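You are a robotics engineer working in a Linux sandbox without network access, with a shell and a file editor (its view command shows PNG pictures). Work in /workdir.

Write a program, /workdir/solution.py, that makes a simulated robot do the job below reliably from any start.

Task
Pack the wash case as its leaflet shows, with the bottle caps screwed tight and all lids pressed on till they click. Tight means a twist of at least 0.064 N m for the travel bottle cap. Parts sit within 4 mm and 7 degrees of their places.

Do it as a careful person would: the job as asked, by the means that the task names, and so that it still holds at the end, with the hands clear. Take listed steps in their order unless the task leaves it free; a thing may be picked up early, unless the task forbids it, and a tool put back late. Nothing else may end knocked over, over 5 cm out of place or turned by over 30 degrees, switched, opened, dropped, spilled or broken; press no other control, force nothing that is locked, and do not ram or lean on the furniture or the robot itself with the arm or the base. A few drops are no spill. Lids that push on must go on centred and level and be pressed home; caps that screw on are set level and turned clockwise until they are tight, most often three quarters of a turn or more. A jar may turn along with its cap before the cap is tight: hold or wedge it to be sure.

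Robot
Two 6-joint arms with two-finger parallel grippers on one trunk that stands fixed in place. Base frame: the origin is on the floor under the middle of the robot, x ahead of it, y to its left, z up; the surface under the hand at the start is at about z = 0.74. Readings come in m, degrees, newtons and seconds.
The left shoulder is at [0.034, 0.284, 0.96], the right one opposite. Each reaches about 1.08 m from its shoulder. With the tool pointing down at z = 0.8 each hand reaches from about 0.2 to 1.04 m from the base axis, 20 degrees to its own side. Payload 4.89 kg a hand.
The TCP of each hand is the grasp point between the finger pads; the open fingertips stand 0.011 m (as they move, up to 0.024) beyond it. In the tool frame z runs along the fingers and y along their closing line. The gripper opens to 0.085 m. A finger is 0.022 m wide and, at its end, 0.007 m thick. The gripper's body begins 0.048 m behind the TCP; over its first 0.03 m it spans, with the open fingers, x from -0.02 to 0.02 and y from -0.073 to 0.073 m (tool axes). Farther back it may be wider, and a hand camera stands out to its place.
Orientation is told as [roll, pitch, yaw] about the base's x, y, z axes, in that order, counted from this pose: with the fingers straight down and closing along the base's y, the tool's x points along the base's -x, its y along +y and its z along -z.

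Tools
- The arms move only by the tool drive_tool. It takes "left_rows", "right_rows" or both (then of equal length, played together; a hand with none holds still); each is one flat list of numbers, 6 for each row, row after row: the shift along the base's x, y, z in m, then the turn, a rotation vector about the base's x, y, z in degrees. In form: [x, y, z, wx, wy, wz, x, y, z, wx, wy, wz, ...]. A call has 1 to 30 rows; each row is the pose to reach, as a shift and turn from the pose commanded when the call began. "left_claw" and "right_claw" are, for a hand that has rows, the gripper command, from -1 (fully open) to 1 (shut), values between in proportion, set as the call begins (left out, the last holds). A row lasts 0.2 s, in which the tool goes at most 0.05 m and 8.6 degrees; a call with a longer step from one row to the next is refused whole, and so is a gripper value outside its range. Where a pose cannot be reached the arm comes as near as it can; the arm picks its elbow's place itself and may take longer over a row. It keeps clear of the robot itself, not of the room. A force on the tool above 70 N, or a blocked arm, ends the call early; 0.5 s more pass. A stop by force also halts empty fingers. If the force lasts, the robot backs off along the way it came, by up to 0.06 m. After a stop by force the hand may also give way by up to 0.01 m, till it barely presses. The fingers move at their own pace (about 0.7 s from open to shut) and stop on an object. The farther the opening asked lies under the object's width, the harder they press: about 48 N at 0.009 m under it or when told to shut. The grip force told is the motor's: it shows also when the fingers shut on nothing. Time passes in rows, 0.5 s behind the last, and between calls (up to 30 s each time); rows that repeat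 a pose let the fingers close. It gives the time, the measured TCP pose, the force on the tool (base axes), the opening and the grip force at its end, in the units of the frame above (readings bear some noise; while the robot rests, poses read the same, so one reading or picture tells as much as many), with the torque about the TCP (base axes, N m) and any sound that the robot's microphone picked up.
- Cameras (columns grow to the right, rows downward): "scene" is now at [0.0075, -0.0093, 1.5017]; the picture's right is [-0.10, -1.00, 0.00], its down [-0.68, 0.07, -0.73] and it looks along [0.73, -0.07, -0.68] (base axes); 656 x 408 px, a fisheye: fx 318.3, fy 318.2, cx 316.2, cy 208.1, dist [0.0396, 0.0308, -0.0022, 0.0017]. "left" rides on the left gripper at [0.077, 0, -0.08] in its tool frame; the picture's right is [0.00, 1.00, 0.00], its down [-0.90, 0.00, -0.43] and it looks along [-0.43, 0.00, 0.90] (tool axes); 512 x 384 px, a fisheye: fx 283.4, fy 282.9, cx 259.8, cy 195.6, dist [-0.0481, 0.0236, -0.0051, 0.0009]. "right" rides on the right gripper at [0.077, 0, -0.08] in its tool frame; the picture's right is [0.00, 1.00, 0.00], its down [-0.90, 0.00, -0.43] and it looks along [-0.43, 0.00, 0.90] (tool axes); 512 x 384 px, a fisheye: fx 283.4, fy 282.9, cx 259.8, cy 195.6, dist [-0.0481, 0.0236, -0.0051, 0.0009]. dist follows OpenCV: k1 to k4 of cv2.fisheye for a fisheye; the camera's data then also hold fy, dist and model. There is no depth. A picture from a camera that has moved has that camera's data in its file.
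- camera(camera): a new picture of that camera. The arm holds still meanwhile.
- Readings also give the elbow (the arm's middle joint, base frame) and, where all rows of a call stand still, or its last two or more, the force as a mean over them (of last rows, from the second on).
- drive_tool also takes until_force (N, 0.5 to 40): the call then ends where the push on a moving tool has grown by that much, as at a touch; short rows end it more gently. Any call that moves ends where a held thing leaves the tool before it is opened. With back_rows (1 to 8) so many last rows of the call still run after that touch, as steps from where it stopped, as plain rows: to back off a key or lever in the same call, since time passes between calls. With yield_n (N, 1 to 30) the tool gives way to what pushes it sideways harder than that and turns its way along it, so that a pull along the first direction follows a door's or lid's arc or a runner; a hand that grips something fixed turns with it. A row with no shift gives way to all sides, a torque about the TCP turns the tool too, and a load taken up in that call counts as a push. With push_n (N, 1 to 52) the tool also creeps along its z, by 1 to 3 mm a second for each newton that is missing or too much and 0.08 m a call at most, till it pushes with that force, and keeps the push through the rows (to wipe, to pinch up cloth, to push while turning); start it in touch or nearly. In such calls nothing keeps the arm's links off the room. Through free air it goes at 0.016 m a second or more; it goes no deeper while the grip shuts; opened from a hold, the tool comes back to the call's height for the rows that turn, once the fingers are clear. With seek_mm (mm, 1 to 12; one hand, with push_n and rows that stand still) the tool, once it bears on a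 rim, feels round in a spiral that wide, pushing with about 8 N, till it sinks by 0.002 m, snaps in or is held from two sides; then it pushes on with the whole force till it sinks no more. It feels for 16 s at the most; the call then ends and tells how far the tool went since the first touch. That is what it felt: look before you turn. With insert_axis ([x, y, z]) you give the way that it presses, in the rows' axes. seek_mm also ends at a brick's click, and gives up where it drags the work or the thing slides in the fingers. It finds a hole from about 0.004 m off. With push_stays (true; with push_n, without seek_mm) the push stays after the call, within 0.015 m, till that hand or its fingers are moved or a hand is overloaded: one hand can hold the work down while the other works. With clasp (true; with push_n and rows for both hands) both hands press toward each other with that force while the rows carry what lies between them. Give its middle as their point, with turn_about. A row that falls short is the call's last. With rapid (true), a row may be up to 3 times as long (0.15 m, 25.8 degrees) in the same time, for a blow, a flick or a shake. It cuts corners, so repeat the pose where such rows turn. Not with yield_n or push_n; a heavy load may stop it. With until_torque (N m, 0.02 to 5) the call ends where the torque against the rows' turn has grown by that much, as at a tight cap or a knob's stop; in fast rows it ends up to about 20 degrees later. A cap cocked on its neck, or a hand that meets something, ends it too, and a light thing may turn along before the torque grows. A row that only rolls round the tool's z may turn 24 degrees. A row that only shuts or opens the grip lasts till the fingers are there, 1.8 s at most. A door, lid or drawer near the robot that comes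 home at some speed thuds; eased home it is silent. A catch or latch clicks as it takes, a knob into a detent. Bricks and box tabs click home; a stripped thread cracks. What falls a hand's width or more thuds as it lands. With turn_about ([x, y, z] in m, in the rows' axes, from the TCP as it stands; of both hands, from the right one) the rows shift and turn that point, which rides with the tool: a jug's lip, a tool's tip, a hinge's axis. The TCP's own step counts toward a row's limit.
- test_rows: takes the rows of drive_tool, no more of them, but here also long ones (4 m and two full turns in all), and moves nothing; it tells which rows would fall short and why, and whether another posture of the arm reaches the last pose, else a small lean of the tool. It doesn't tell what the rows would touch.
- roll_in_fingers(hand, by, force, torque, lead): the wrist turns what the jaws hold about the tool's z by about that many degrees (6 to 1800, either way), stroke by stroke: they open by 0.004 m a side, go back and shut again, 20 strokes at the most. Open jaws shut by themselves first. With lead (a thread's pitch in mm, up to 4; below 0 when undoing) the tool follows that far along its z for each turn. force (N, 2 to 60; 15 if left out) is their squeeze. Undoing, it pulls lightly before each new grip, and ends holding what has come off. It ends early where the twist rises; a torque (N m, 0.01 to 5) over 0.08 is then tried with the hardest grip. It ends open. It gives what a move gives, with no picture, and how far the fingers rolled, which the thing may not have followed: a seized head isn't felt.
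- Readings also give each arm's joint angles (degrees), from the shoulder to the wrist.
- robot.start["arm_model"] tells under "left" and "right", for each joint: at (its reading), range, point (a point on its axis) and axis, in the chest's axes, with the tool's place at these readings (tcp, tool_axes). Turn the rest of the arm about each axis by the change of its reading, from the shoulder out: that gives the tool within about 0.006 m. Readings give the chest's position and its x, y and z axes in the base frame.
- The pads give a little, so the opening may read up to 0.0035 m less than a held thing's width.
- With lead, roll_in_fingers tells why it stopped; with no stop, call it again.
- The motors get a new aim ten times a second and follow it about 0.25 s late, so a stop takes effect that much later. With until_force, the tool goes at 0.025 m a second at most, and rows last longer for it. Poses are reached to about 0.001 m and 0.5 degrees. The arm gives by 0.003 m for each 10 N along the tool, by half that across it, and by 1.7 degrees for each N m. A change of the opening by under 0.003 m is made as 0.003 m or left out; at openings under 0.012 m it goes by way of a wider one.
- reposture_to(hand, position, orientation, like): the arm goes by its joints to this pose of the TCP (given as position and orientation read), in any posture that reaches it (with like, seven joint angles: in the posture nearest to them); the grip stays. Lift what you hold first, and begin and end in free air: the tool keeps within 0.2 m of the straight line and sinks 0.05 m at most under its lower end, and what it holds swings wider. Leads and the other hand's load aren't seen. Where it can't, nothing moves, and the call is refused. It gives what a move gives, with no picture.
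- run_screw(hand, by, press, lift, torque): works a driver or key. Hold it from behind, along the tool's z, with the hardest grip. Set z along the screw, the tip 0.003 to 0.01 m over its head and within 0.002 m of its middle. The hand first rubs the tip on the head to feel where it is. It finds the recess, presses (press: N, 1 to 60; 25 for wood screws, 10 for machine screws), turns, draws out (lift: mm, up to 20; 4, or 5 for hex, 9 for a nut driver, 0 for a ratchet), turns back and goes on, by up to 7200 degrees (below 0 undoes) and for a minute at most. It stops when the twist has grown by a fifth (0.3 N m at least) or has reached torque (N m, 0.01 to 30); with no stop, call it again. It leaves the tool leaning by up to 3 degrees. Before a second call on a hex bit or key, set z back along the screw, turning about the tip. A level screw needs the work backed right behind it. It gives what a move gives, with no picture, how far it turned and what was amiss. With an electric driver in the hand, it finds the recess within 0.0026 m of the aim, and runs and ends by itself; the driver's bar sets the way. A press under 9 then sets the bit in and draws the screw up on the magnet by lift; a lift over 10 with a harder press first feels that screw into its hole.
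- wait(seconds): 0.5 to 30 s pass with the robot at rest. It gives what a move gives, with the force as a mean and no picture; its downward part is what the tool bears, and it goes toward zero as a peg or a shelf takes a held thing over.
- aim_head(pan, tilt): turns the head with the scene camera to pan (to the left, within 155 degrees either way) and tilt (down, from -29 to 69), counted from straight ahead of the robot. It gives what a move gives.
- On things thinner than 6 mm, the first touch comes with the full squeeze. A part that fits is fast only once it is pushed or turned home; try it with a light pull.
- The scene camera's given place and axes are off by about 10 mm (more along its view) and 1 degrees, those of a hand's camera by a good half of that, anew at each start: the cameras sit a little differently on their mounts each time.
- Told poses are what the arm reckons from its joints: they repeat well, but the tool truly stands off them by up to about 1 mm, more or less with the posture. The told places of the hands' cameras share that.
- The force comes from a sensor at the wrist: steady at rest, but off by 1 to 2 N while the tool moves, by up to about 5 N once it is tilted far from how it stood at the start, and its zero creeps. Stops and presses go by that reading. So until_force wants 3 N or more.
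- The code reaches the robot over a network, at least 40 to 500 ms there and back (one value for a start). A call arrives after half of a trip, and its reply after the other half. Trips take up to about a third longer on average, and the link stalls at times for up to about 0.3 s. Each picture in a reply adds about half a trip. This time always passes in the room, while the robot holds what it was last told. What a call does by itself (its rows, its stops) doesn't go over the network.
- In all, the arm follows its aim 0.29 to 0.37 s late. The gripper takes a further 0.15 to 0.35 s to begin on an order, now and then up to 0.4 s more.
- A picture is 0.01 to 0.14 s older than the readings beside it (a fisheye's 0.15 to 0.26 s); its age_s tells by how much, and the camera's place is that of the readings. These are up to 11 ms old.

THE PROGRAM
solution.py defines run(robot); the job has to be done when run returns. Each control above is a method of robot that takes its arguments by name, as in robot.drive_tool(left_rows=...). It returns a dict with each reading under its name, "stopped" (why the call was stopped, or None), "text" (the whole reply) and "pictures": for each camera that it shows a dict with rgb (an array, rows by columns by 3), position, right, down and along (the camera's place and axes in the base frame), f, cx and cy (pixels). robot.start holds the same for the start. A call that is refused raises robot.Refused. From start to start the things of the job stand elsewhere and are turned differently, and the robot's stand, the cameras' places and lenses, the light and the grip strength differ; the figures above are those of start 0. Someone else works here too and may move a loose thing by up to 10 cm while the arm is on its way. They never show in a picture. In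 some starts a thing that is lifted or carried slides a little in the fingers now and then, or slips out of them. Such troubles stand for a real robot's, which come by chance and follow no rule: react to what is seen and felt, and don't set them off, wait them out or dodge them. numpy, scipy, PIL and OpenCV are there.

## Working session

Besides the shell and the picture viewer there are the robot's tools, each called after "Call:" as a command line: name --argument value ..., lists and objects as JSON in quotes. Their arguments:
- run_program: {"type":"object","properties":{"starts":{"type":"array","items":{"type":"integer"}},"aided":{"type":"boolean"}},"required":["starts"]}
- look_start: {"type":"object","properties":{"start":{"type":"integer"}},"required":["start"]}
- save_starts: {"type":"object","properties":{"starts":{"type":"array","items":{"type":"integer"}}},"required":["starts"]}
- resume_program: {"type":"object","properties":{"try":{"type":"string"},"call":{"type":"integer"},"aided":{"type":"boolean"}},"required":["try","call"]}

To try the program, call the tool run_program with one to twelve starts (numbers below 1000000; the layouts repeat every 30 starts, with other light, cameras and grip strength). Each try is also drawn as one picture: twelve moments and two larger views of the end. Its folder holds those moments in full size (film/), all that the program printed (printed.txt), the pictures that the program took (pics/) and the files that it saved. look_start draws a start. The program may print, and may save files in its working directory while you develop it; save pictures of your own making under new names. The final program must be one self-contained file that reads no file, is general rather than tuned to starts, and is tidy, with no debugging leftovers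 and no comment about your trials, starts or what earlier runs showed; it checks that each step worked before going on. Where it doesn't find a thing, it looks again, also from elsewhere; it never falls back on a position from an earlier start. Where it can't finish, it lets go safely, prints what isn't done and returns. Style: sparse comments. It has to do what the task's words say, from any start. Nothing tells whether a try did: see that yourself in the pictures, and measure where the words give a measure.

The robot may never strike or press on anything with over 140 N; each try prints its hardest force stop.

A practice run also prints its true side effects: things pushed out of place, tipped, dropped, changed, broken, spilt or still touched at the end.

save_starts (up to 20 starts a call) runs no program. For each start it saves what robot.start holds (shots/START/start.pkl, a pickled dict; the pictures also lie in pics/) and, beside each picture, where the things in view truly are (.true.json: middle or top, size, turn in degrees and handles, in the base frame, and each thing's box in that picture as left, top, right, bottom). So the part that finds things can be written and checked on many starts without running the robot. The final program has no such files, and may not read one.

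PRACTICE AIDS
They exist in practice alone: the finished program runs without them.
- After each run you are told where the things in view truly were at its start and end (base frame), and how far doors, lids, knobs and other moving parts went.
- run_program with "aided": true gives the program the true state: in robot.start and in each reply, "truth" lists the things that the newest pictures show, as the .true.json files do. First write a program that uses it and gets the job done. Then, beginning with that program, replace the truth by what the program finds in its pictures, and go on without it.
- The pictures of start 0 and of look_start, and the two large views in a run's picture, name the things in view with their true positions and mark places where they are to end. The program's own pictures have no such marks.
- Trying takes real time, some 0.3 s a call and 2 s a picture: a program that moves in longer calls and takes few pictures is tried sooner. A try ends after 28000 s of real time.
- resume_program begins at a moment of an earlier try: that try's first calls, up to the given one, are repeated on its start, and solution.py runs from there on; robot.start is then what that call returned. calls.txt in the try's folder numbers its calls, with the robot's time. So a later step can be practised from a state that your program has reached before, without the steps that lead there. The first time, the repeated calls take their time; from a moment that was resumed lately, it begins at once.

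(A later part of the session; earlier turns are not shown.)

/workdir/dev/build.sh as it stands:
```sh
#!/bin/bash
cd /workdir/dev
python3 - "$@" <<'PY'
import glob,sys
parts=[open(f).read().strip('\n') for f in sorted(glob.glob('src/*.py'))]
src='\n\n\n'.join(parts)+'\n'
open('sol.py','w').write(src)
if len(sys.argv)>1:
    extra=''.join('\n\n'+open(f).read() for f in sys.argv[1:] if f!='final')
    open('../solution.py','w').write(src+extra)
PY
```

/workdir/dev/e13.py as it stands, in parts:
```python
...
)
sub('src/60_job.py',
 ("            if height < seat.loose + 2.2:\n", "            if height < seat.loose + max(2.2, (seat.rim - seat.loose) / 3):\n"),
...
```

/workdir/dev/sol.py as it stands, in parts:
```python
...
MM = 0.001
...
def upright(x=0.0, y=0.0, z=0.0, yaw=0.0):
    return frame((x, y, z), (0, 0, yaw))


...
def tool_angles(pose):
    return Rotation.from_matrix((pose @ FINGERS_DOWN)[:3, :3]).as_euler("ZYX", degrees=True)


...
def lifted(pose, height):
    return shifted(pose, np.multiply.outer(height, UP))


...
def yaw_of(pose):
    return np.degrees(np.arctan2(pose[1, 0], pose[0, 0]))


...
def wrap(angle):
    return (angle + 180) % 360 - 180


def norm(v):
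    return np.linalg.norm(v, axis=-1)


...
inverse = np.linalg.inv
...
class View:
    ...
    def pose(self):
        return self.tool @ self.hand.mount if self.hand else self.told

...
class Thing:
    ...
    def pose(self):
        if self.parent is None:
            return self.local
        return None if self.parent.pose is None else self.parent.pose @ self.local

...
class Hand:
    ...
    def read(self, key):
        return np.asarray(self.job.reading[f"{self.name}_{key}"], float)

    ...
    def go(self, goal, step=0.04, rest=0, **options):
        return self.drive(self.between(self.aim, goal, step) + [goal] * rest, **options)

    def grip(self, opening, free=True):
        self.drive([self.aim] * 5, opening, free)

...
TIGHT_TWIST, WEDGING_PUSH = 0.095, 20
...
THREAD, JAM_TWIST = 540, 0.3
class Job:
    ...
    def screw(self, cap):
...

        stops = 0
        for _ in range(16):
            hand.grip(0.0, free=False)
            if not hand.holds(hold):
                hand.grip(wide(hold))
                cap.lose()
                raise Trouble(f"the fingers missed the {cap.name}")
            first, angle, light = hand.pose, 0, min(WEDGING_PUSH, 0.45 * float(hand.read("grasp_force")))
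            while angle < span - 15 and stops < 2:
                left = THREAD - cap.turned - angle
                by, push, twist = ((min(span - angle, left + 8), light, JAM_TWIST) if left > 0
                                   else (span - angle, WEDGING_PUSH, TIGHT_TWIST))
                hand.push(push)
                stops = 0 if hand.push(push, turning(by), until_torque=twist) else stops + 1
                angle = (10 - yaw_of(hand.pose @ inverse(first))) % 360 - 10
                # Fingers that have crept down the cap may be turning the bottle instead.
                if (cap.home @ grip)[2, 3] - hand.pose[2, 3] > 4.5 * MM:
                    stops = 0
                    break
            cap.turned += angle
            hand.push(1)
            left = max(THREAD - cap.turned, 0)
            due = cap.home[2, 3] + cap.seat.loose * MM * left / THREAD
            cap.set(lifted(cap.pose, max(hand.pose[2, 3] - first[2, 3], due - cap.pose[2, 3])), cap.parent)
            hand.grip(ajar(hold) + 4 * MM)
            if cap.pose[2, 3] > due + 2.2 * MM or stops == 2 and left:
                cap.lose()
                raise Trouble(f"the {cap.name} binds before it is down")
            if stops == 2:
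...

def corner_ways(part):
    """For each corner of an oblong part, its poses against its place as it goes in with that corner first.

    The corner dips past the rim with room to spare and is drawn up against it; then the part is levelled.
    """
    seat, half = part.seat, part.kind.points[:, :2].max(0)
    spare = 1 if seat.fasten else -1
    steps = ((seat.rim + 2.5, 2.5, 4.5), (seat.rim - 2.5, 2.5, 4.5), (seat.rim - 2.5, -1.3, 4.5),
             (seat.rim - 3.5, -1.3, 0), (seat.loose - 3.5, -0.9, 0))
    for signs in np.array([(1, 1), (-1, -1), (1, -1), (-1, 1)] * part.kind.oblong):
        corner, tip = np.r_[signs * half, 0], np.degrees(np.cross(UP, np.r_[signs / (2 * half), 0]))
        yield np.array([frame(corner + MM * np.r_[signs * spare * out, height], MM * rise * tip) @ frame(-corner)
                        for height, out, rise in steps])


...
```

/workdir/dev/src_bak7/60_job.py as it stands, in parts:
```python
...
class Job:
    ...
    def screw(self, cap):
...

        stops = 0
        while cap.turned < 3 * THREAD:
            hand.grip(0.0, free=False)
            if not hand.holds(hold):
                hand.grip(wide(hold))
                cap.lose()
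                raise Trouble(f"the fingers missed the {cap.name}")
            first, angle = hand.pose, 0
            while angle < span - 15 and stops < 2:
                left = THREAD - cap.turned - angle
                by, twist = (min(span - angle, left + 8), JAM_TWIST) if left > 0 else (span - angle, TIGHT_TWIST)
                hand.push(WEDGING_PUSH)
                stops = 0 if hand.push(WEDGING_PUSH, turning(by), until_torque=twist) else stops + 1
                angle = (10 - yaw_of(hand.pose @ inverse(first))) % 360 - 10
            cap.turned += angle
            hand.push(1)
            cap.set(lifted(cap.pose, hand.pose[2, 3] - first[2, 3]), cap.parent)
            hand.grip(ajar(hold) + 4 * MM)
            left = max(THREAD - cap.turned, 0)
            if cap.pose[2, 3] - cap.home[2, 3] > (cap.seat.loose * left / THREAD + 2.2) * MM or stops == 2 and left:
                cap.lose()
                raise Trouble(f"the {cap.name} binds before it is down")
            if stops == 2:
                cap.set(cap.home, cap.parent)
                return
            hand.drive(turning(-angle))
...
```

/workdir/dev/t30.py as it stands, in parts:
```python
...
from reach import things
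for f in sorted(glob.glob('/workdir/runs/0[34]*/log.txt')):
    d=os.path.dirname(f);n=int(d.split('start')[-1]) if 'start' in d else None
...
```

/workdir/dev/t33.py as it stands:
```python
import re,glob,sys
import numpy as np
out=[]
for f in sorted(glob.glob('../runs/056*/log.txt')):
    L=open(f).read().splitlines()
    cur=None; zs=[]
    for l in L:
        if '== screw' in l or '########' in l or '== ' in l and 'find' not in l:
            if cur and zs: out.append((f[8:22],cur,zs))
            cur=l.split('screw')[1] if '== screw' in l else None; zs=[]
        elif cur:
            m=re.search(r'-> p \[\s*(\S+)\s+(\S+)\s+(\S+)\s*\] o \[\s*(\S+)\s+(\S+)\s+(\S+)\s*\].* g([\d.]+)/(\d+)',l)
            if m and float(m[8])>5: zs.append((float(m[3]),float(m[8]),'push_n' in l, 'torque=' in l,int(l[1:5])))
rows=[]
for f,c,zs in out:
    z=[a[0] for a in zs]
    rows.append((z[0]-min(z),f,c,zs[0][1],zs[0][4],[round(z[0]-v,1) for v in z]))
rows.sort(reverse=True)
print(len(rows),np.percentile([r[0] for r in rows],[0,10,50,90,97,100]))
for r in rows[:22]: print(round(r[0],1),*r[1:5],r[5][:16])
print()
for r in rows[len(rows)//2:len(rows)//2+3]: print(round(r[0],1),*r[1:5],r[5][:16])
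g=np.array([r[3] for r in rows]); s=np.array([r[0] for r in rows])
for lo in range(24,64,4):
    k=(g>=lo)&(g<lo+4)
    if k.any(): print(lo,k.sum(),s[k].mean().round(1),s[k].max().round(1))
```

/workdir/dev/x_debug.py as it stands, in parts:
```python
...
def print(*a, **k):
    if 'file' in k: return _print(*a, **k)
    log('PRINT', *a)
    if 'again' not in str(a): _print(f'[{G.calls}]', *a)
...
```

```bash
cd /workdir/dev; sed -i 's#runs/0\[34\]\*/log#runs/056*/log#' t33.py; python3 t33.py | head -12; grep -h PRINT ../runs/056*/log.txt | grep -v "debug stop\|Not done" | cut -c14- | sort | uniq -c; grep -h "VERDICT" ../runs/04[468]*/log.txt | grep -o "caps.*" | tr '\n' ' '
```

```text
36 [ 4.8    5.2    6.6    9.5   10.265 10.5  ]
10.5 056_start160/l  shower gel bottle's cap 30.0 195 [0.0, 0.2, 1.7, 3.0, 3.0, 3.0, 3.0, 4.7, 5.5, 6.1, 8.5, 8.6, 10.4, 10.5, 5.6, 7.4]
10.3 056_start9/log  conditioner bottle's cap 30.0 249 [0.0, -0.2, 1.6, 3.1, 3.1, 2.4, 2.6, 4.3, 4.8, 7.0, 10.3, 10.3, 5.5, 6.0, 7.2, 7.3]
9.6 056_start9/log  shampoo bottle's cap 30.0 123 [0.0, 0.1, 1.6, 1.4, 2.6, 2.7, 4.0, 3.9, 2.9, 3.0, 4.5, 4.3, 3.8, 4.0, 5.1, 4.9]
9.6 056_start21/lo  shower gel bottle's cap 27.0 167 [0.0, 0.3, 1.8, 3.2, 3.2, 3.0, 3.1, 4.6, 5.1, 6.8, 9.3, 9.6, 4.3, 6.2, 6.9, 7.5]
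9.4 056_start160/l  conditioner bottle's cap 31.0 265 [0.0, 0.3, 1.5, 3.3, 3.0, 2.7, 3.1, 4.7, 5.2, 7.2, 7.8, 8.9, 9.4, 9.2]
9.2 056_start3007/  shampoo bottle's cap 29.0 121 [0.0, 0.1, 1.5, 3.1, 3.1, 3.2, 3.7, 5.3, 5.7, 9.1, 9.2, 9.2, 5.0, 6.9, 6.9, 7.0]
9.0 056_start21/lo  conditioner bottle's cap 28.0 241 [0.0, 0.3, 1.7, 3.0, 2.8, 2.7, 3.0, 4.2, 5.1, 6.4, 7.4, 8.5, 9.0, 8.9]
8.9 056_start21/lo  shampoo bottle's cap 28.0 121 [0.0, 0.1, 1.5, 3.1, 3.0, 3.1, 3.2, 4.3, 4.7, 4.8, 6.2, 6.2, 8.9, 8.9]
8.7 056_start244/l  conditioner bottle's cap 38.0 214 [0.0, 0.2, 1.8, 3.4, 3.2, 3.3, 3.5, 5.2, 5.8, 5.9, 6.0, 6.3, 8.7, 8.7]
8.7 056_start144/l  shampoo bottle's cap 31.0 124 [0.0, 0.1, 1.6, 2.9, 2.8, 3.0, 3.4, 4.6, 5.5, 5.6, 7.5, 8.5, 8.7, 8.7]
8.5 056_start3007/  shower gel bottle's cap 29.0 175 [0.0, 0.1, 1.4, 3.0, 2.9, 2.2, 2.3, 4.1, 4.5, 4.7, 8.4, 8.5, 8.5, 8.4]
      1  PRINT the conditioner bottle does not go in; trying again
      1  PRINT the conditioner bottle is to be gripped anew; trying again
      1  PRINT the conditioner bottle's cap has moved; trying again
      1  PRINT the shower gel bottle's cap has moved; trying again
caps [540, 539, 539] caps [539, 540, 540] caps [540, 540, 539] caps [540, 539, 539] caps [539, 540, 541] caps [540, 541, 540] caps [540, 540, 541] caps [540, 540, 541] caps [541, 539, 540] caps [540, 539, 541] caps [540, 540, 540] caps [540, 540, 540] caps [540, 541, 539] caps [540, 540, 540] caps [540, 540, 540] caps [541, 541, 539] caps [540, 539, 540] caps [540, 539, 540] caps [540, 540, 539] caps [541, 540, 539] caps [540, 540, 539] caps [540, 539, 540] caps [540, 540, 540] caps [541, 541, 540] 
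```

```bash
cd /workdir/dev; cat > x_peek.py <<'E'
def run(robot):
    robot.start = dict(robot.start, pictures={k: dict(position=[0,0,0],right=[1,0,0],down=[0,1,0],along=[0,0,1]) for k in ('left','right')})
    job = Job(robot); hand = min(job.hands, key=lambda h: h.pose[2, 3])
    def truth():
        T = job.reading['truth']; near = lambda u: norm(np.subtract(u['centre'][:2], hand.pose[:2, 3]))
        return min((u for u in T if u['name'].endswith('bottle')), key=near), min((u for u in T if u['name'] == 'travel bottle cap'), key=near)
    b0, c0 = truth(); rel0 = c0['yaw'] - b0['yaw']; y0 = tool_angles(hand.pose)[0]
    print('rel0', rel0, c0['centre'])
    def show(tag):
        b, c = truth(); w = hand.wrench
        print(f"{tag} hand{wrap(y0 - tool_angles(hand.pose)[0]):.0f} z{hand.pose[2,3]*1e3:.1f} Fz{w[2]:.0f} Tz{w[5]:.2f} cap{wrap(rel0 - c['yaw'] + b['yaw']):.0f} b{wrap(b0['yaw'] - b['yaw']):.0f}", 'STOP' if job.reading['stopped'] else '', job.sounds); job.sounds = ''
    cap = upright(*hand.pose[:2, 3], 0.82)
    def turning(by):
        held = inverse(cap) @ hand.aim
        return [cap @ upright(yaw=-angle) @ held for angle in np.linspace(0, by, int(abs(by) / 8) + 2)[1:]]
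    if hand.read('grasp_force') < 5:
        hand.go(lifted(hand.aim, 0.848 - hand.aim[2, 3]), rest=2); hand.grip(0.0, free=False)
    for push in (20, 20, 20, 20, 20, 20, 25, 25):
        hand.push(push); show(f'push{push}')
        p = turning(4); hand.push(push, p + p[-1:] * 4); show('   turn4')
    hand.push(1); show('end')
E
./build.sh x_peek.py
```

```text
(no output)
```

Call:
resume_program --try "056_start244" --call 232 --aided true

```text
start 244: the program ran to its end; ended at 524 s after 19 calls; force stops 0; side effects: case rinse cap is still touched; picture: runs/057_start244/film.png
truly, at the start (base frame, m): wash case middle [0.786, 0.02, 0.757], turned -88.0 degrees; shampoo bottle middle [0.918, 0.301, 0.781], turned 109.0 degrees; shower gel bottle middle [0.866, 0.398, 0.781], turned -44.0 degrees; conditioner bottle middle [0.835, 0.303, 0.781], turned 153.0 degrees; day cream pot middle [0.665, -0.039, 0.754], turned 140.0 degrees; night cream pot middle [0.866, 0.222, 0.754], turned 93.0 degrees; toothbrush tube middle [0.684, 0.243, 0.789], turned 22.0 degrees; travel soap dish middle [0.7, -0.156, 0.749], turned -79.0 degrees; guest soap middle [0.64, -0.259, 0.752], turned 4.0 degrees; travel bottle cap middle [0.994, 0.395, 0.75], turned 96.0 degrees; travel bottle cap middle [0.701, 0.42, 0.75], turned 168.0 degrees; travel bottle cap middle [0.905, 0.086, 0.75], turned -58.0 degrees; cream pot lid middle [0.631, 0.144, 0.748], turned 151.0 degrees; cream pot lid middle [0.735, 0.352, 0.748], turned 15.0 degrees; soap dish lid middle [0.828, -0.169, 0.751], turned 62.0 degrees; wash case lid middle [0.854, -0.349, 0.797], turned -1.0 degrees
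truly, at the end (base frame, m): wash case middle [0.788, 0.021, 0.757], turned -88.0 degrees; shampoo bottle middle [0.818, 0.096, 0.789], turned 7.0 degrees; shower gel bottle middle [0.82, 0.044, 0.789], turned -125.0 degrees; conditioner bottle middle [0.822, -0.008, 0.79], turned 22.0 degrees; day cream pot middle [0.665, -0.039, 0.754], turned 140.0 degrees; night cream pot middle [0.866, 0.222, 0.754], turned 93.0 degrees; toothbrush tube middle [0.684, 0.243, 0.789], turned 22.0 degrees; travel soap dish middle [0.7, -0.156, 0.749], turned -79.0 degrees; guest soap middle [0.64, -0.259, 0.752], turned 4.0 degrees; travel bottle cap middle [0.82, 0.044, 0.828], turned 116.0 degrees; travel bottle cap middle [0.818, 0.096, 0.828], turned -73.0 degrees; travel bottle cap middle [0.822, -0.008, 0.828], turned 40.0 degrees; cream pot lid middle [0.631, 0.144, 0.748], turned 151.0 degrees; cream pot lid middle [0.735, 0.352, 0.748], turned 15.0 degrees; soap dish lid middle [0.828, -0.169, 0.751], turned 62.0 degrees; wash case lid middle [0.854, -0.349, 0.797], turned -1.0 degrees
rel0 23.0 [0.822, -0.008, 0.828]
push20 hand0 z847.2 Fz20 Tz-0.01 cap0 b0  
   turn4 hand4 z847.1 Fz20 Tz0.05 cap2 b1  
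push20 hand4 z847.1 Fz20 Tz0.02 cap2 b1  
   turn4 hand8 z847.1 Fz20 Tz0.03 cap4 b3  
push20 hand8 z847.1 Fz20 Tz0.00 cap4 b3  
   turn4 hand12 z847.0 Fz19 Tz0.05 cap4 b7  
push20 hand12 z847.0 Fz20 Tz0.04 cap4 b7  
   turn4 hand16 z847.0 Fz20 Tz0.01 cap4 b11  
push20 hand16 z847.0 Fz20 Tz-0.01 cap4 b11  
   turn4 hand20 z846.9 Fz20 Tz0.05 cap4 b15  
push20 hand20 z846.9 Fz19 Tz0.01 cap4 b15  
   turn4 hand24 z846.9 Fz20 Tz0.04 cap5 b18  
push25 hand24 z846.8 Fz24 Tz0.01 cap4 b19  
   turn4 hand28 z846.2 Fz25 Tz0.04 cap4 b22  
push25 hand28 z846.1 Fz23 Tz0.04 cap4 b22  
   turn4 hand32 z845.9 Fz24 Tz0.06 cap5 b25  
end hand32 z846.0 Fz0 Tz0.02 cap5 b25
```

Call:
resume_program --try "056_start21" --call 133 --aided true

```text
start 21: the program ran to its end; ended at 369 s after 17 calls; force stops 0; side effects: case rinse cap is still touched; picture: runs/058_start21/film.png
truly, at the start (base frame, m): wash case middle [0.789, -0.004, 0.757], turned -91.0 degrees; shampoo bottle middle [0.837, 0.201, 0.781], turned -109.0 degrees; shower gel bottle middle [0.824, 0.267, 0.781], turned 169.0 degrees; conditioner bottle middle [0.902, 0.324, 0.781], turned 42.0 degrees; day cream pot middle [0.641, 0.399, 0.754], turned 149.0 degrees; night cream pot middle [0.668, 0.128, 0.754], turned -152.0 degrees; toothbrush tube middle [0.681, 0.266, 0.789], turned 65.0 degrees; travel soap dish middle [0.65, -0.137, 0.749], turned 77.0 degrees; guest soap middle [0.704, -0.267, 0.752], turned -59.0 degrees; travel bottle cap middle [0.689, 0.332, 0.75], turned 5.0 degrees; travel bottle cap middle [0.687, 0.207, 0.75], turned 171.0 degrees; travel bottle cap middle [0.617, 0.207, 0.75], turned -58.0 degrees; cream pot lid middle [0.91, 0.022, 0.748], turned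 158.0 degrees; cream pot lid middle [0.603, 0.33, 0.748], turned -4.0 degrees; soap dish lid middle [0.669, -0.379, 0.751], turned -134.0 degrees; wash case lid middle [0.864, -0.331, 0.797], turned -65.0 degrees
truly, at the end (base frame, m): wash case middle [0.789, -0.004, 0.757], turned -91.0 degrees; shampoo bottle middle [0.822, 0.07, 0.79], turned 131.0 degrees; shower gel bottle middle [0.821, 0.018, 0.789], turned 77.0 degrees; conditioner bottle middle [0.82, -0.035, 0.789], turned 130.0 degrees; day cream pot middle [0.641, 0.399, 0.754], turned 149.0 degrees; night cream pot middle [0.668, 0.128, 0.754], turned -152.0 degrees; toothbrush tube middle [0.681, 0.266, 0.789], turned 65.0 degrees; travel soap dish middle [0.65, -0.137, 0.749], turned 77.0 degrees; guest soap middle [0.704, -0.267, 0.752], turned -59.0 degrees; travel bottle cap middle [0.689, 0.332, 0.75], turned 5.0 degrees; travel bottle cap middle [0.687, 0.207, 0.75], turned 171.0 degrees; travel bottle cap middle [0.822, 0.07, 0.828], turned 32.0 degrees; cream pot lid middle [0.91, 0.022, 0.748], turned 158.0 degrees; cream pot lid middle [0.603, 0.33, 0.748], turned -4.0 degrees; soap dish lid middle [0.669, -0.379, 0.751], turned -134.0 degrees; wash case lid middle [0.864, -0.331, 0.797], turned -65.0 degrees
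rel0 -86.0 [0.823, 0.069, 0.828]
push20 hand0 z848.3 Fz20 Tz-0.01 cap0 b0  
   turn4 hand4 z848.2 Fz20 Tz0.03 cap4 b0  
push20 hand4 z848.2 Fz20 Tz0.01 cap3 b1  
   turn4 hand8 z847.9 Fz20 Tz0.03 cap6 b1  
push20 hand8 z847.9 Fz20 Tz0.02 cap6 b1  
   turn4 hand12 z845.7 Fz19 Tz-0.01 cap7 b1  
push20 hand12 z845.7 Fz20 Tz0.00 cap7 b1  
   turn4 hand16 z843.8 Fz20 Tz0.01 cap7 b2  
push20 hand16 z843.8 Fz20 Tz0.00 cap7 b2  
   turn4 hand20 z842.5 Fz20 Tz0.02 cap8 b2  
push20 hand20 z842.5 Fz20 Tz-0.01 cap8 b2  
   turn4 hand24 z842.4 Fz20 Tz0.03 cap11 b3  
push25 hand24 z842.4 Fz25 Tz0.00 cap11 b3  
   turn4 hand28 z842.3 Fz24 Tz0.03 cap13 b4  
push25 hand28 z842.3 Fz24 Tz0.01 cap13 b4  
   turn4 hand32 z842.2 Fz24 Tz0.05 cap13 b8  
end hand32 z842.3 Fz1 Tz0.00 cap13 b8
```

Call:
resume_program --try "056_start21" --call 139 --aided true

```text
start 21: the program ran to its end; ended at 385 s after 19 calls; force stops 0; side effects: case rinse cap is still touched; picture: runs/059_start21/film.png
truly, at the start (base frame, m): wash case middle [0.789, -0.004, 0.757], turned -91.0 degrees; shampoo bottle middle [0.837, 0.201, 0.781], turned -109.0 degrees; shower gel bottle middle [0.824, 0.267, 0.781], turned 169.0 degrees; conditioner bottle middle [0.902, 0.324, 0.781], turned 42.0 degrees; day cream pot middle [0.641, 0.399, 0.754], turned 149.0 degrees; night cream pot middle [0.668, 0.128, 0.754], turned -152.0 degrees; toothbrush tube middle [0.681, 0.266, 0.789], turned 65.0 degrees; travel soap dish middle [0.65, -0.137, 0.749], turned 77.0 degrees; guest soap middle [0.704, -0.267, 0.752], turned -59.0 degrees; travel bottle cap middle [0.689, 0.332, 0.75], turned 5.0 degrees; travel bottle cap middle [0.687, 0.207, 0.75], turned 171.0 degrees;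 travel bottle cap middle [0.617, 0.207, 0.75], turned -58.0 degrees; cream pot lid middle [0.91, 0.022, 0.748], turned 158.0 degrees; cream pot lid middle [0.603, 0.33, 0.748], turned -4.0 degrees; soap dish lid middle [0.669, -0.379, 0.751], turned -134.0 degrees; wash case lid middle [0.864, -0.331, 0.797], turned -65.0 degrees
truly, at the end (base frame, m): wash case middle [0.789, -0.003, 0.757], turned -92.0 degrees; shampoo bottle middle [0.824, 0.07, 0.79], turned 121.0 degrees; shower gel bottle middle [0.822, 0.018, 0.789], turned 76.0 degrees; conditioner bottle middle [0.82, -0.035, 0.789], turned 129.0 degrees; day cream pot middle [0.641, 0.399, 0.754], turned 149.0 degrees; night cream pot middle [0.668, 0.128, 0.754], turned -152.0 degrees; toothbrush tube middle [0.681, 0.266, 0.789], turned 65.0 degrees; travel soap dish middle [0.65, -0.137, 0.749], turned 77.0 degrees; guest soap middle [0.704, -0.267, 0.752], turned -59.0 degrees; travel bottle cap middle [0.689, 0.332, 0.75], turned 5.0 degrees; travel bottle cap middle [0.687, 0.207, 0.75], turned 171.0 degrees; travel bottle cap middle [0.824, 0.069, 0.828], turned 22.0 degrees; cream pot lid middle [0.91, 0.022, 0.748], turned 158.0 degrees; cream pot lid middle [0.603, 0.33, 0.748], turned -4.0 degrees; soap dish lid middle [0.669, -0.379, 0.751], turned -134.0 degrees; wash case lid middle [0.864, -0.331, 0.797], turned -65.0 degrees
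rel0 -97.0 [0.824, 0.07, 0.828]
push20 hand0 z847.3 Fz20 Tz-0.02 cap0 b0  
   turn4 hand4 z846.9 Fz20 Tz0.01 cap1 b2  
push20 hand4 z846.9 Fz20 Tz-0.01 cap1 b2  
   turn4 hand8 z846.9 Fz20 Tz0.04 cap3 b4  
push20 hand8 z846.9 Fz20 Tz0.03 cap3 b4  
   turn4 hand12 z846.9 Fz20 Tz0.06 cap3 b8  
push20 hand12 z846.9 Fz20 Tz0.04 cap3 b8  
   turn4 hand16 z846.9 Fz20 Tz0.03 cap3 b12  
push20 hand16 z846.9 Fz20 Tz0.01 cap2 b13  
   turn4 hand20 z846.9 Fz20 Tz0.03 cap2 b17  
push20 hand20 z846.8 Fz20 Tz0.02 cap2 b17  
   turn4 hand24 z846.8 Fz20 Tz0.03 cap3 b20  
push25 hand24 z846.8 Fz25 Tz0.00 cap3 b20  
   turn4 hand28 z846.6 Fz25 Tz0.03 cap3 b24  
push25 hand28 z846.6 Fz25 Tz0.01 cap3 b24  
   turn4 hand32 z846.3 Fz25 Tz0.06 cap2 b28  
end hand32 z846.4 Fz1 Tz0.01 cap2 b28
```

```bash
cd /workdir/dev; python3 - <<'E'
p='src/60_job.py'
s=open(p).read()
a=s.index("            first, angle, light = hand.pose")
b=s.index("            cap.turned += angle\n")
new='''            first, angle = hand.pose, 0
            while angle < span - 15 and stops < 2:
                by, push, twist = next_turn(THREAD - cap.turned - angle, float(hand.read("grasp_force")))
                hand.push(push)
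                stops = 0 if hand.push(push, turning(min(by, span - angle)), until_torque=twist) else stops + 1
                angle = (10 - yaw_of(hand.pose @ inverse(first))) % 360 - 10
                # Fingers that have crept down the cap may be turning the bottle instead.
                if (cap.home @ grip)[2, 3] - hand.pose[2, 3] > 4.5 * MM:
                    stops, cap.turned = 0, min(cap.turned, THREAD - 10 - angle)
                    break
'''
s=s[:a]+new+s[b:]
old='''def corner_ways(part):'''
new='''def next_turn(left, squeeze):
    """Degrees, push and stopping twist for a cap with so much thread left; only the thread's end is stiff."""
    if left > 55:
        return left - 45, min(WEDGING_PUSH, 0.45 * squeeze), JAM_TWIST
    if left > -8:
        return left + 15, WEDGING_PUSH, JAM_TWIST
    return 360, WEDGING_PUSH, TIGHT_TWIST


def corner_ways(part):'''
assert s.count(old)==1
open(p,'w').write(s.replace(old,new))
E
./build.sh x_debug.py; awk 'length>120' sol.py; sed -n '/def screw/,/does not get tight/p' src/60_job.py; grep -h "torque=0.3.*stopped" ../runs/0[45]*/log.txt | wc -l
```

```text
    def screw(self, cap):
        """Runs the cap down its thread, pressing to wedge the bottle, and on till the twist stops it twice running."""
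        plan = plan_stroke(self.hands, cap)
        if plan is None:
            raise Trouble(f"no hand can turn the {cap.name}")
        hand, grip, span = plan
        hold = CAP.holds[0]
        hand.other.park()
        hand.travel(hand.raised(cap.pose @ grip, wide(hold)), wide(hold))
        if not (self.refine(cap, self.look(hand, self.case)).sure
                and hand.go(cap.pose @ grip, 0.005, rest=2, until_force=7)):
            cap.lose()
            raise Trouble(f"the {cap.name} does not sit level on its neck")

        def turning(by):
            held = inverse(cap.pose) @ hand.aim
            return [cap.pose @ upright(yaw=-angle) @ held for angle in np.linspace(0, by, int(abs(by) / 8) + 2)[1:]]

        stops = 0
        for _ in range(16):
            hand.grip(0.0, free=False)
            if not hand.holds(hold):
                hand.grip(wide(hold))
                cap.lose()
                raise Trouble(f"the fingers missed the {cap.name}")
            first, angle = hand.pose, 0
            while angle < span - 15 and stops < 2:
                by, push, twist = next_turn(THREAD - cap.turned - angle, float(hand.read("grasp_force")))
                hand.push(push)
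                stops = 0 if hand.push(push, turning(min(by, span - angle)), until_torque=twist) else stops + 1
                angle = (10 - yaw_of(hand.pose @ inverse(first))) % 360 - 10
                # Fingers that have crept down the cap may be turning the bottle instead.
                if (cap.home @ grip)[2, 3] - hand.pose[2, 3] > 4.5 * MM:
                    stops, cap.turned = 0, min(cap.turned, THREAD - 10 - angle)
                    break
            cap.turned += angle
            hand.push(1)
            left = max(THREAD - cap.turned, 0)
            due = cap.home[2, 3] + cap.seat.loose * MM * left / THREAD
            cap.set(lifted(cap.pose, max(hand.pose[2, 3] - first[2, 3], due - cap.pose[2, 3])), cap.parent)
            hand.grip(ajar(hold) + 4 * MM)
            if cap.pose[2, 3] > due + 2.2 * MM or stops == 2 and left:
                cap.lose()
                raise Trouble(f"the {cap.name} binds before it is down")
            if stops == 2:
                cap.set(cap.home, cap.parent)
                return
            hand.drive(turning(-angle))
            hand.go(cap.pose @ grip, rest=2)
        raise Trouble(f"the {cap.name} does not get tight")
0
```

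Call:
run_program --starts '[3007,160,9,144,21,242,164,244]' --aided true

```text
start 3007: the program ran to its end; ended at 661 s after 303 calls; force stops 0; side effects: none; picture: runs/060_start3007/film.png
truly, at the start (base frame, m): wash case middle [0.809, -0.009, 0.757], turned -90.0 degrees; shampoo bottle middle [0.973, 0.367, 0.781], turned -173.0 degrees; shower gel bottle middle [0.881, 0.198, 0.781], turned 176.0 degrees; conditioner bottle middle [0.659, 0.287, 0.781], turned -83.0 degrees; day cream pot middle [0.762, 0.381, 0.754], turned 97.0 degrees; night cream pot middle [0.663, 0.11, 0.754], turned -35.0 degrees; toothbrush tube middle [0.7, 0.188, 0.789], turned -112.0 degrees; travel soap dish middle [0.684, -0.035, 0.749], turned 77.0 degrees; guest soap middle [0.676, -0.323, 0.752], turned -89.0 degrees; travel bottle cap middle [0.763, 0.251, 0.75], turned -168.0 degrees; travel bottle cap middle [0.966, 0.297, 0.75], turned -46.0 degrees; travel bottle cap middle [0.598, 0.193, 0.75], turned -60.0 degrees; cream pot lid middle [0.781, 0.155, 0.748], turned -99.0 degrees; cream pot lid middle [0.839, 0.327, 0.748], turned -177.0 degrees; soap dish lid middle [0.687, -0.45, 0.751], turned 34.0 degrees; wash case lid middle [0.819, -0.262, 0.797], turned -85.0 degrees
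truly, at the end (base frame, m): wash case middle [0.812, -0.007, 0.757], turned -91.0 degrees; shampoo bottle middle [0.846, 0.066, 0.789], turned 120.0 degrees; shower gel bottle middle [0.845, 0.014, 0.789], turned 42.0 degrees; conditioner bottle middle [0.845, -0.037, 0.789], turned 21.0 degrees; day cream pot middle [0.762, 0.381, 0.754], turned 97.0 degrees; night cream pot middle [0.663, 0.11, 0.754], turned -35.0 degrees; toothbrush tube middle [0.7, 0.188, 0.789], turned -112.0 degrees; travel soap dish middle [0.684, -0.035, 0.749], turned 77.0 degrees; guest soap middle [0.676, -0.323, 0.752], turned -89.0 degrees; travel bottle cap middle [0.845, 0.014, 0.828], turned 26.0 degrees; travel bottle cap middle [0.846, 0.066, 0.828], turned -133.0 degrees; travel bottle cap middle [0.845, -0.037, 0.828], turned -136.0 degrees; cream pot lid middle [0.781, 0.155, 0.748], turned -99.0 degrees; cream pot lid middle [0.839, 0.327, 0.748], turned -177.0 degrees; soap dish lid middle [0.687, -0.45, 0.751], turned 34.0 degrees; wash case lid middle [0.819, -0.262, 0.797], turned -85.0 degrees
[300] Stopped: debug stop.
[302] Not done: toothbrush tube, day cream pot, night cream pot, day cream pot's lid, night cream pot's lid, soap dish, soap, soap dish lid, wash case lid.
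time 660.9 calls 302 cpu 29 VERDICT BAD toothbrush tube:[-142.9  275.    -5. ] day cream pot:[-20.2 313.3 -24.9] night cream pot:[-118.2   97.4  -24.9] day cream pot's lid:[ -1.2  87.3 -47.2] caps [540, 541, 540]

start 160: the program ran to its end; ended at 737 s after 313 calls; force stops 0; side effects: none; picture: runs/060_start160/film.png
truly, at the start (base frame, m): wash case middle [0.858, 0.086, 0.757], turned 175.0 degrees; shampoo bottle middle [0.928, 0.231, 0.781], turned 143.0 degrees; shower gel bottle middle [0.774, 0.35, 0.781], turned -46.0 degrees; conditioner bottle middle [1.01, 0.323, 0.781], turned -74.0 degrees; day cream pot middle [0.679, 0.455, 0.754], turned 117.0 degrees; night cream pot middle [0.666, 0.06, 0.754], turned -133.0 degrees; toothbrush tube middle [0.664, 0.297, 0.789], turned 129.0 degrees; travel soap dish middle [0.696, -0.116, 0.749], turned -21.0 degrees; guest soap middle [0.817, -0.118, 0.752], turned -105.0 degrees; travel bottle cap middle [0.859, 0.21, 0.75], turned 34.0 degrees; travel bottle cap middle [0.833, 0.425, 0.75], turned 35.0 degrees; travel bottle cap middle [0.921, 0.363, 0.75], turned -99.0 degrees; cream pot lid middle [0.784, 0.236, 0.748], turned 105.0 degrees; cream pot lid middle [0.936, 0.461, 0.748], turned 179.0 degrees; soap dish lid middle [0.679, -0.293, 0.751], turned -159.0 degrees; wash case lid middle [0.943, -0.301, 0.797], turned 117.0 degrees
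truly, at the end (base frame, m): wash case middle [0.866, 0.088, 0.757], turned 172.0 degrees; shampoo bottle middle [0.936, 0.047, 0.789], turned 67.0 degrees; shower gel bottle middle [0.884, 0.054, 0.789], turned 59.0 degrees; conditioner bottle middle [0.833, 0.061, 0.789], turned -48.0 degrees; day cream pot middle [0.679, 0.455, 0.754], turned 117.0 degrees; night cream pot middle [0.666, 0.06, 0.754], turned -133.0 degrees; toothbrush tube middle [0.664, 0.297, 0.789], turned 129.0 degrees; travel soap dish middle [0.696, -0.116, 0.749], turned -21.0 degrees; guest soap middle [0.817, -0.118, 0.752], turned -105.0 degrees; travel bottle cap middle [0.833, 0.061, 0.828], turned 41.0 degrees; travel bottle cap middle [0.884, 0.054, 0.828], turned 30.0 degrees; travel bottle cap middle [0.936, 0.047, 0.828], turned 13.0 degrees; cream pot lid middle [0.784, 0.236, 0.748], turned 105.0 degrees; cream pot lid middle [0.936, 0.461, 0.748], turned 179.0 degrees; soap dish lid middle [0.679, -0.293, 0.751], turned -159.0 degrees; wash case lid middle [0.943, -0.301, 0.797], turned 117.0 degrees
[310] Stopped: debug stop.
[312] Not done: toothbrush tube, day cream pot, night cream pot, day cream pot's lid, night cream pot's lid, soap dish, soap, soap dish lid, wash case lid.
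time 736.9 calls 312 cpu 26 VERDICT BAD toothbrush tube:[-118.9  229.9   -5. ] day cream pot:[-264.8  346.5  -24.9] night cream pot:[-223.2  -56.1  -24.9] day cream pot's lid:[-159.8  127.5  -47.2] caps [540, 540, 540]

start 9: the program ran to its end; ended at 629 s after 276 calls; force stops 0; side effects: none; picture: runs/060_start9/film.png
truly, at the start (base frame, m): wash case middle [0.812, 0.047, 0.757], turned 180.0 degrees; shampoo bottle middle [0.863, 0.217, 0.781], turned 55.0 degrees; shower gel bottle middle [0.777, 0.339, 0.781], turned -119.0 degrees; conditioner bottle middle [0.737, 0.446, 0.781], turned 153.0 degrees; day cream pot middle [0.817, 0.412, 0.754], turned -68.0 degrees; night cream pot middle [0.647, 0.001, 0.754], turned 127.0 degrees; toothbrush tube middle [0.633, 0.464, 0.789], turned 64.0 degrees; travel soap dish middle [0.623, -0.213, 0.749], turned -76.0 degrees; guest soap middle [0.711, -0.224, 0.752], turned -50.0 degrees; travel bottle cap middle [0.885, 0.376, 0.75], turned 44.0 degrees; travel bottle cap middle [0.895, 0.157, 0.75], turned -100.0 degrees; travel bottle cap middle [0.7, 0.182, 0.75], turned 4.0 degrees; cream pot lid middle [0.668, 0.334, 0.748], turned 148.0 degrees; cream pot lid middle [0.765, 0.276, 0.748], turned 176.0 degrees; soap dish lid middle [0.677, -0.431, 0.751], turned -173.0 degrees; wash case lid middle [0.866, -0.329, 0.797], turned 87.0 degrees
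truly, at the end (base frame, m): wash case middle [0.813, 0.047, 0.757], turned 180.0 degrees; shampoo bottle middle [0.888, 0.014, 0.789], turned 145.0 degrees; shower gel bottle middle [0.836, 0.014, 0.789], turned -176.0 degrees; conditioner bottle middle [0.784, 0.014, 0.789], turned 50.0 degrees; day cream pot middle [0.817, 0.412, 0.754], turned -68.0 degrees; night cream pot middle [0.647, 0.001, 0.754], turned 127.0 degrees; toothbrush tube middle [0.633, 0.464, 0.789], turned 64.0 degrees; travel soap dish middle [0.623, -0.213, 0.749], turned -76.0 degrees; guest soap middle [0.711, -0.224, 0.752], turned -50.0 degrees; travel bottle cap middle [0.888, 0.014, 0.828], turned -45.0 degrees; travel bottle cap middle [0.784, 0.014, 0.828], turned 98.0 degrees; travel bottle cap middle [0.836, 0.014, 0.828], turned 38.0 degrees; cream pot lid middle [0.668, 0.334, 0.748], turned 148.0 degrees; cream pot lid middle [0.765, 0.276, 0.748], turned 176.0 degrees; soap dish lid middle [0.677, -0.431, 0.751], turned -173.0 degrees; wash case lid middle [0.866, -0.329, 0.797], turned 87.0 degrees
[273] Stopped: debug stop.
[275] Not done: toothbrush tube, day cream pot, night cream pot, day cream pot's lid, night cream pot's lid, soap dish, soap, soap dish lid, wash case lid.
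time 628.6 calls 275 cpu 22 VERDICT BAD toothbrush tube:[-100.6  449.3   -5. ] day cream pot:[-70.2 333.9 -24.9] night cream pot:[-185.1  -77.1  -24.9] day cream pot's lid:[-122.2  197.9  -47.2] caps [540, 540, 540]

start 144: the program ran to its end; ended at 607 s after 249 calls; force stops 0; side effects: none; picture: runs/060_start144/film.png
truly, at the start (base frame, m): wash case middle [0.671, -0.365, 0.757], turned -53.0 degrees; shampoo bottle middle [0.954, -0.412, 0.781], turned -19.0 degrees; shower gel bottle middle [0.732, -0.559, 0.781], turned -36.0 degrees; conditioner bottle middle [0.804, -0.054, 0.781], turned -131.0 degrees; day cream pot middle [0.863, -0.175, 0.754], turned -25.0 degrees; night cream pot middle [0.77, -0.188, 0.754], turned -92.0 degrees; toothbrush tube middle [0.826, -0.29, 0.789], turned 36.0 degrees; travel soap dish middle [0.514, -0.479, 0.749], turned 148.0 degrees; guest soap middle [0.534, -0.712, 0.752], turned -38.0 degrees; travel bottle cap middle [1.009, -0.211, 0.75], turned -110.0 degrees; travel bottle cap middle [0.796, -0.491, 0.75], turned 26.0 degrees; travel bottle cap middle [1.018, -0.44, 0.75], turned -127.0 degrees; cream pot lid middle [0.696, -0.145, 0.748], turned 56.0 degrees; cream pot lid middle [0.93, -0.333, 0.748], turned 153.0 degrees; soap dish lid middle [0.447, -0.582, 0.751], turned -105.0 degrees; wash case lid middle [0.355, -0.763, 0.797], turned 41.0 degrees
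truly, at the end (base frame, m): wash case middle [0.673, -0.365, 0.757], turned -53.0 degrees; shampoo bottle middle [0.655, -0.287, 0.789], turned -27.0 degrees; shower gel bottle middle [0.686, -0.328, 0.789], turned -62.0 degrees; conditioner bottle middle [0.717, -0.369, 0.789], turned -30.0 degrees; day cream pot middle [0.863, -0.175, 0.754], turned -25.0 degrees; night cream pot middle [0.77, -0.188, 0.754], turned -92.0 degrees; toothbrush tube middle [0.826, -0.29, 0.789], turned 36.0 degrees; travel soap dish middle [0.514, -0.479, 0.749], turned 148.0 degrees; guest soap middle [0.534, -0.712, 0.752], turned -38.0 degrees; travel bottle cap middle [0.655, -0.287, 0.828], turned 135.0 degrees; travel bottle cap middle [0.686, -0.328, 0.828], turned -120.0 degrees; travel bottle cap middle [0.717, -0.369, 0.828], turned 138.0 degrees; cream pot lid middle [0.696, -0.145, 0.748], turned 56.0 degrees; cream pot lid middle [0.93, -0.333, 0.748], turned 153.0 degrees; soap dish lid middle [0.447, -0.582, 0.751], turned -105.0 degrees; wash case lid middle [0.355, -0.763, 0.797], turned 41.0 degrees
[246] Stopped: debug stop.
[248] Not done: toothbrush tube, day cream pot, night cream pot, day cream pot's lid, night cream pot's lid, soap dish, soap, soap dish lid, wash case lid.
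time 606.6 calls 248 cpu 21 VERDICT BAD toothbrush tube:[ 79.4 119.   -5. ] day cream pot:[259.5 149.5 -24.9] night cream pot:[133.3 180.5 -24.9] day cream pot's lid:[ 92.5 179.5 -47.2] caps [540, 540, 539]

start 21: the program ran to its end; ended at 692 s after 285 calls; force stops 0; side effects: none; picture: runs/060_start21/film.png
truly, at the start (base frame, m): wash case middle [0.789, -0.004, 0.757], turned -91.0 degrees; shampoo bottle middle [0.837, 0.201, 0.781], turned -109.0 degrees; shower gel bottle middle [0.824, 0.267, 0.781], turned 169.0 degrees; conditioner bottle middle [0.902, 0.324, 0.781], turned 42.0 degrees; day cream pot middle [0.641, 0.399, 0.754], turned 149.0 degrees; night cream pot middle [0.668, 0.128, 0.754], turned -152.0 degrees; toothbrush tube middle [0.681, 0.266, 0.789], turned 65.0 degrees; travel soap dish middle [0.65, -0.137, 0.749], turned 77.0 degrees; guest soap middle [0.704, -0.267, 0.752], turned -59.0 degrees; travel bottle cap middle [0.689, 0.332, 0.75], turned 5.0 degrees; travel bottle cap middle [0.687, 0.207, 0.75], turned 171.0 degrees; travel bottle cap middle [0.617, 0.207, 0.75], turned -58.0 degrees; cream pot lid middle [0.91, 0.022, 0.748], turned 158.0 degrees; cream pot lid middle [0.603, 0.33, 0.748], turned -4.0 degrees; soap dish lid middle [0.669, -0.379, 0.751], turned -134.0 degrees; wash case lid middle [0.864, -0.331, 0.797], turned -65.0 degrees
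truly, at the end (base frame, m): wash case middle [0.791, -0.003, 0.757], turned -91.0 degrees; shampoo bottle middle [0.825, 0.07, 0.789], turned 136.0 degrees; shower gel bottle middle [0.824, 0.018, 0.789], turned 31.0 degrees; conditioner bottle middle [0.823, -0.034, 0.789], turned 45.0 degrees; day cream pot middle [0.641, 0.399, 0.754], turned 149.0 degrees; night cream pot middle [0.668, 0.128, 0.754], turned -152.0 degrees; toothbrush tube middle [0.681, 0.266, 0.789], turned 65.0 degrees; travel soap dish middle [0.65, -0.137, 0.749], turned 77.0 degrees; guest soap middle [0.704, -0.267, 0.752], turned -59.0 degrees; travel bottle cap middle [0.823, -0.034, 0.828], turned 39.0 degrees; travel bottle cap middle [0.825, 0.07, 0.828], turned 27.0 degrees; travel bottle cap middle [0.824, 0.018, 0.828], turned 133.0 degrees; cream pot lid middle [0.91, 0.022, 0.748], turned 158.0 degrees; cream pot lid middle [0.603, 0.33, 0.748], turned -4.0 degrees; soap dish lid middle [0.669, -0.379, 0.751], turned -134.0 degrees; wash case lid middle [0.864, -0.331, 0.797], turned -65.0 degrees
[282] Stopped: debug stop.
[284] Not done: toothbrush tube, day cream pot, night cream pot, day cream pot's lid, night cream pot's lid, soap dish, soap, soap dish lid, wash case lid.
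time 691.6 calls 284 cpu 22 VERDICT BAD toothbrush tube:[-140.9  349.    -5. ] day cream pot:[-120.2  327.3  -24.9] night cream pot:[-92.2 111.4 -24.9] day cream pot's lid:[148.8 -49.7 -47.2] caps [540, 539, 540]

start 242: the program ran to its end; ended at 565 s after 240 calls; force stops 0; side effects: none; picture: runs/060_start242/film.png
truly, at the start (base frame, m): wash case middle [0.73, 0.145, 0.757], turned 147.0 degrees; shampoo bottle middle [0.666, 0.555, 0.781], turned 101.0 degrees; shower gel bottle middle [0.907, 0.181, 0.781], turned 62.0 degrees; conditioner bottle middle [0.838, 0.376, 0.781], turned 24.0 degrees; day cream pot middle [0.83, 0.451, 0.754], turned 24.0 degrees; night cream pot middle [0.774, 0.525, 0.754], turned 76.0 degrees; toothbrush tube middle [0.716, 0.305, 0.789], turned -166.0 degrees; travel soap dish middle [0.864, -0.054, 0.749], turned 107.0 degrees; guest soap middle [0.718, -0.06, 0.752], turned -179.0 degrees; travel bottle cap middle [0.952, 0.383, 0.75], turned 27.0 degrees; travel bottle cap middle [0.887, 0.524, 0.75], turned -33.0 degrees; travel bottle cap middle [0.782, 0.314, 0.75], turned 38.0 degrees; cream pot lid middle [0.732, 0.402, 0.748], turned 154.0 degrees; cream pot lid middle [0.642, 0.306, 0.748], turned 91.0 degrees; soap dish lid middle [0.72, -0.367, 0.751], turned 149.0 degrees; wash case lid middle [0.821, -0.205, 0.797], turned 175.0 degrees
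truly, at the end (base frame, m): wash case middle [0.731, 0.145, 0.757], turned 148.0 degrees; shampoo bottle middle [0.777, 0.078, 0.789], turned -130.0 degrees; shower gel bottle middle [0.733, 0.107, 0.789], turned -61.0 degrees; conditioner bottle middle [0.689, 0.134, 0.789], turned 14.0 degrees; day cream pot middle [0.83, 0.451, 0.754], turned 24.0 degrees; night cream pot middle [0.774, 0.525, 0.754], turned 76.0 degrees; toothbrush tube middle [0.716, 0.305, 0.789], turned -166.0 degrees; travel soap dish middle [0.864, -0.054, 0.749], turned 107.0 degrees; guest soap middle [0.718, -0.06, 0.752], turned -179.0 degrees; travel bottle cap middle [0.733, 0.107, 0.828], turned -16.0 degrees; travel bottle cap middle [0.777, 0.078, 0.828], turned 86.0 degrees; travel bottle cap middle [0.689, 0.134, 0.828], turned 167.0 degrees; cream pot lid middle [0.732, 0.402, 0.748], turned 154.0 degrees; cream pot lid middle [0.642, 0.306, 0.748], turned 91.0 degrees; soap dish lid middle [0.72, -0.367, 0.751], turned 149.0 degrees; wash case lid middle [0.821, -0.205, 0.797], turned 175.0 degrees
[237] Stopped: debug stop.
[239] Not done: toothbrush tube, day cream pot, night cream pot, day cream pot's lid, night cream pot's lid, soap dish, soap, soap dish lid, wash case lid.
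time 564.1 calls 239 cpu 22 VERDICT BAD toothbrush tube:[ 69.5 145.3  -5. ] day cream pot:[ 19.6 318.9 -24.9] night cream pot:[ 10.3 363.7 -24.9] day cream pot's lid:[-168.4  173.9  -47.2] caps [541, 539, 540]

start 164: the program ran to its end; ended at 637 s after 291 calls; force stops 0; side effects: none; picture: runs/060_start164/film.png
truly, at the start (base frame, m): wash case middle [0.887, 0.064, 0.757], turned -88.0 degrees; shampoo bottle middle [0.9, 0.318, 0.781], turned 18.0 degrees; shower gel bottle middle [0.869, 0.246, 0.781], turned -4.0 degrees; conditioner bottle middle [0.727, 0.46, 0.781], turned 8.0 degrees; day cream pot middle [0.757, 0.321, 0.754], turned -13.0 degrees; night cream pot middle [0.784, 0.572, 0.754], turned -93.0 degrees; toothbrush tube middle [0.705, 0.244, 0.789], turned 89.0 degrees; travel soap dish middle [0.756, -0.057, 0.749], turned -74.0 degrees; guest soap middle [0.775, -0.175, 0.752], turned -122.0 degrees; travel bottle cap middle [0.943, 0.566, 0.75], turned 54.0 degrees; travel bottle cap middle [0.89, 0.383, 0.75], turned 91.0 degrees; travel bottle cap middle [0.909, 0.473, 0.75], turned -133.0 degrees; cream pot lid middle [0.734, 0.185, 0.748], turned -151.0 degrees; cream pot lid middle [1.089, 0.435, 0.748], turned 132.0 degrees; soap dish lid middle [0.742, -0.287, 0.751], turned 116.0 degrees; wash case lid middle [0.95, -0.3, 0.797], turned 117.0 degrees
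truly, at the end (base frame, m): wash case middle [0.888, 0.064, 0.757], turned -88.0 degrees; shampoo bottle middle [0.919, 0.139, 0.789], turned 133.0 degrees; shower gel bottle middle [0.92, 0.087, 0.789], turned 93.0 degrees; conditioner bottle middle [0.922, 0.035, 0.789], turned 177.0 degrees; day cream pot middle [0.757, 0.321, 0.754], turned -13.0 degrees; night cream pot middle [0.784, 0.572, 0.754], turned -93.0 degrees; toothbrush tube middle [0.705, 0.244, 0.789], turned 89.0 degrees; travel soap dish middle [0.756, -0.057, 0.749], turned -74.0 degrees; guest soap middle [0.775, -0.175, 0.752], turned -122.0 degrees; travel bottle cap middle [0.922, 0.035, 0.828], turned 53.0 degrees; travel bottle cap middle [0.92, 0.087, 0.828], turned -12.0 degrees; travel bottle cap middle [0.919, 0.139, 0.828], turned -148.0 degrees; cream pot lid middle [0.734, 0.185, 0.748], turned -151.0 degrees; cream pot lid middle [1.089, 0.435, 0.748], turned 132.0 degrees; soap dish lid middle [0.742, -0.287, 0.751], turned 116.0 degrees; wash case lid middle [0.95, -0.3, 0.797], turned 117.0 degrees
[288] Stopped: debug stop.
[290] Not done: toothbrush tube, day cream pot, night cream pot, day cream pot's lid, night cream pot's lid, soap dish, soap, soap dish lid, wash case lid.
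time 636.4 calls 290 cpu 24 VERDICT BAD toothbrush tube:[-218.1  258.2   -5. ] day cream pot:[-97.3 183.9 -24.9] night cream pot:[-72.3 490.  -24.9] day cream pot's lid:[-120.3   47.9  -47.2] caps [540, 541, 540]

start 244: the program ran to its end; ended at 499 s after 238 calls; force stops 0; side effects: none; picture: runs/060_start244/film.png
truly, at the start (base frame, m): wash case middle [0.786, 0.02, 0.757], turned -88.0 degrees; shampoo bottle middle [0.918, 0.301, 0.781], turned 109.0 degrees; shower gel bottle middle [0.866, 0.398, 0.781], turned -44.0 degrees; conditioner bottle middle [0.835, 0.303, 0.781], turned 153.0 degrees; day cream pot middle [0.665, -0.039, 0.754], turned 140.0 degrees; night cream pot middle [0.866, 0.222, 0.754], turned 93.0 degrees; toothbrush tube middle [0.684, 0.243, 0.789], turned 22.0 degrees; travel soap dish middle [0.7, -0.156, 0.749], turned -79.0 degrees; guest soap middle [0.64, -0.259, 0.752], turned 4.0 degrees; travel bottle cap middle [0.994, 0.395, 0.75], turned 96.0 degrees; travel bottle cap middle [0.701, 0.42, 0.75], turned 168.0 degrees; travel bottle cap middle [0.905, 0.086, 0.75], turned -58.0 degrees; cream pot lid middle [0.631, 0.144, 0.748], turned 151.0 degrees; cream pot lid middle [0.735, 0.352, 0.748], turned 15.0 degrees; soap dish lid middle [0.828, -0.169, 0.751], turned 62.0 degrees; wash case lid middle [0.854, -0.349, 0.797], turned -1.0 degrees
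truly, at the end (base frame, m): wash case middle [0.789, 0.02, 0.757], turned -88.0 degrees; shampoo bottle middle [0.819, 0.096, 0.789], turned 9.0 degrees; shower gel bottle middle [0.821, 0.043, 0.789], turned -130.0 degrees; conditioner bottle middle [0.822, -0.009, 0.789], turned -176.0 degrees; day cream pot middle [0.665, -0.039, 0.754], turned 140.0 degrees; night cream pot middle [0.866, 0.222, 0.754], turned 93.0 degrees; toothbrush tube middle [0.684, 0.243, 0.789], turned 22.0 degrees; travel soap dish middle [0.7, -0.156, 0.749], turned -79.0 degrees; guest soap middle [0.64, -0.259, 0.752], turned 4.0 degrees; travel bottle cap middle [0.821, 0.043, 0.828], turned 141.0 degrees; travel bottle cap middle [0.819, 0.096, 0.828], turned 148.0 degrees; travel bottle cap middle [0.822, -0.009, 0.828], turned 83.0 degrees; cream pot lid middle [0.631, 0.144, 0.748], turned 151.0 degrees; cream pot lid middle [0.735, 0.352, 0.748], turned 15.0 degrees; soap dish lid middle [0.828, -0.169, 0.751], turned 62.0 degrees; wash case lid middle [0.854, -0.349, 0.797], turned -1.0 degrees
[235] Stopped: debug stop.
[237] Not done: toothbrush tube, day cream pot, night cream pot, day cream pot's lid, night cream pot's lid, soap dish, soap, soap dish lid, wash case lid.
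time 499.1 calls 237 cpu 22 VERDICT BAD toothbrush tube:[-140.1  301.2   -5. ] day cream pot:[ -90.3 -132.1  -24.9] night cream pot:[108.7 184.  -24.9] day cream pot's lid:[-124.3   50.9  -47.2] caps [540, 540, 540]
```

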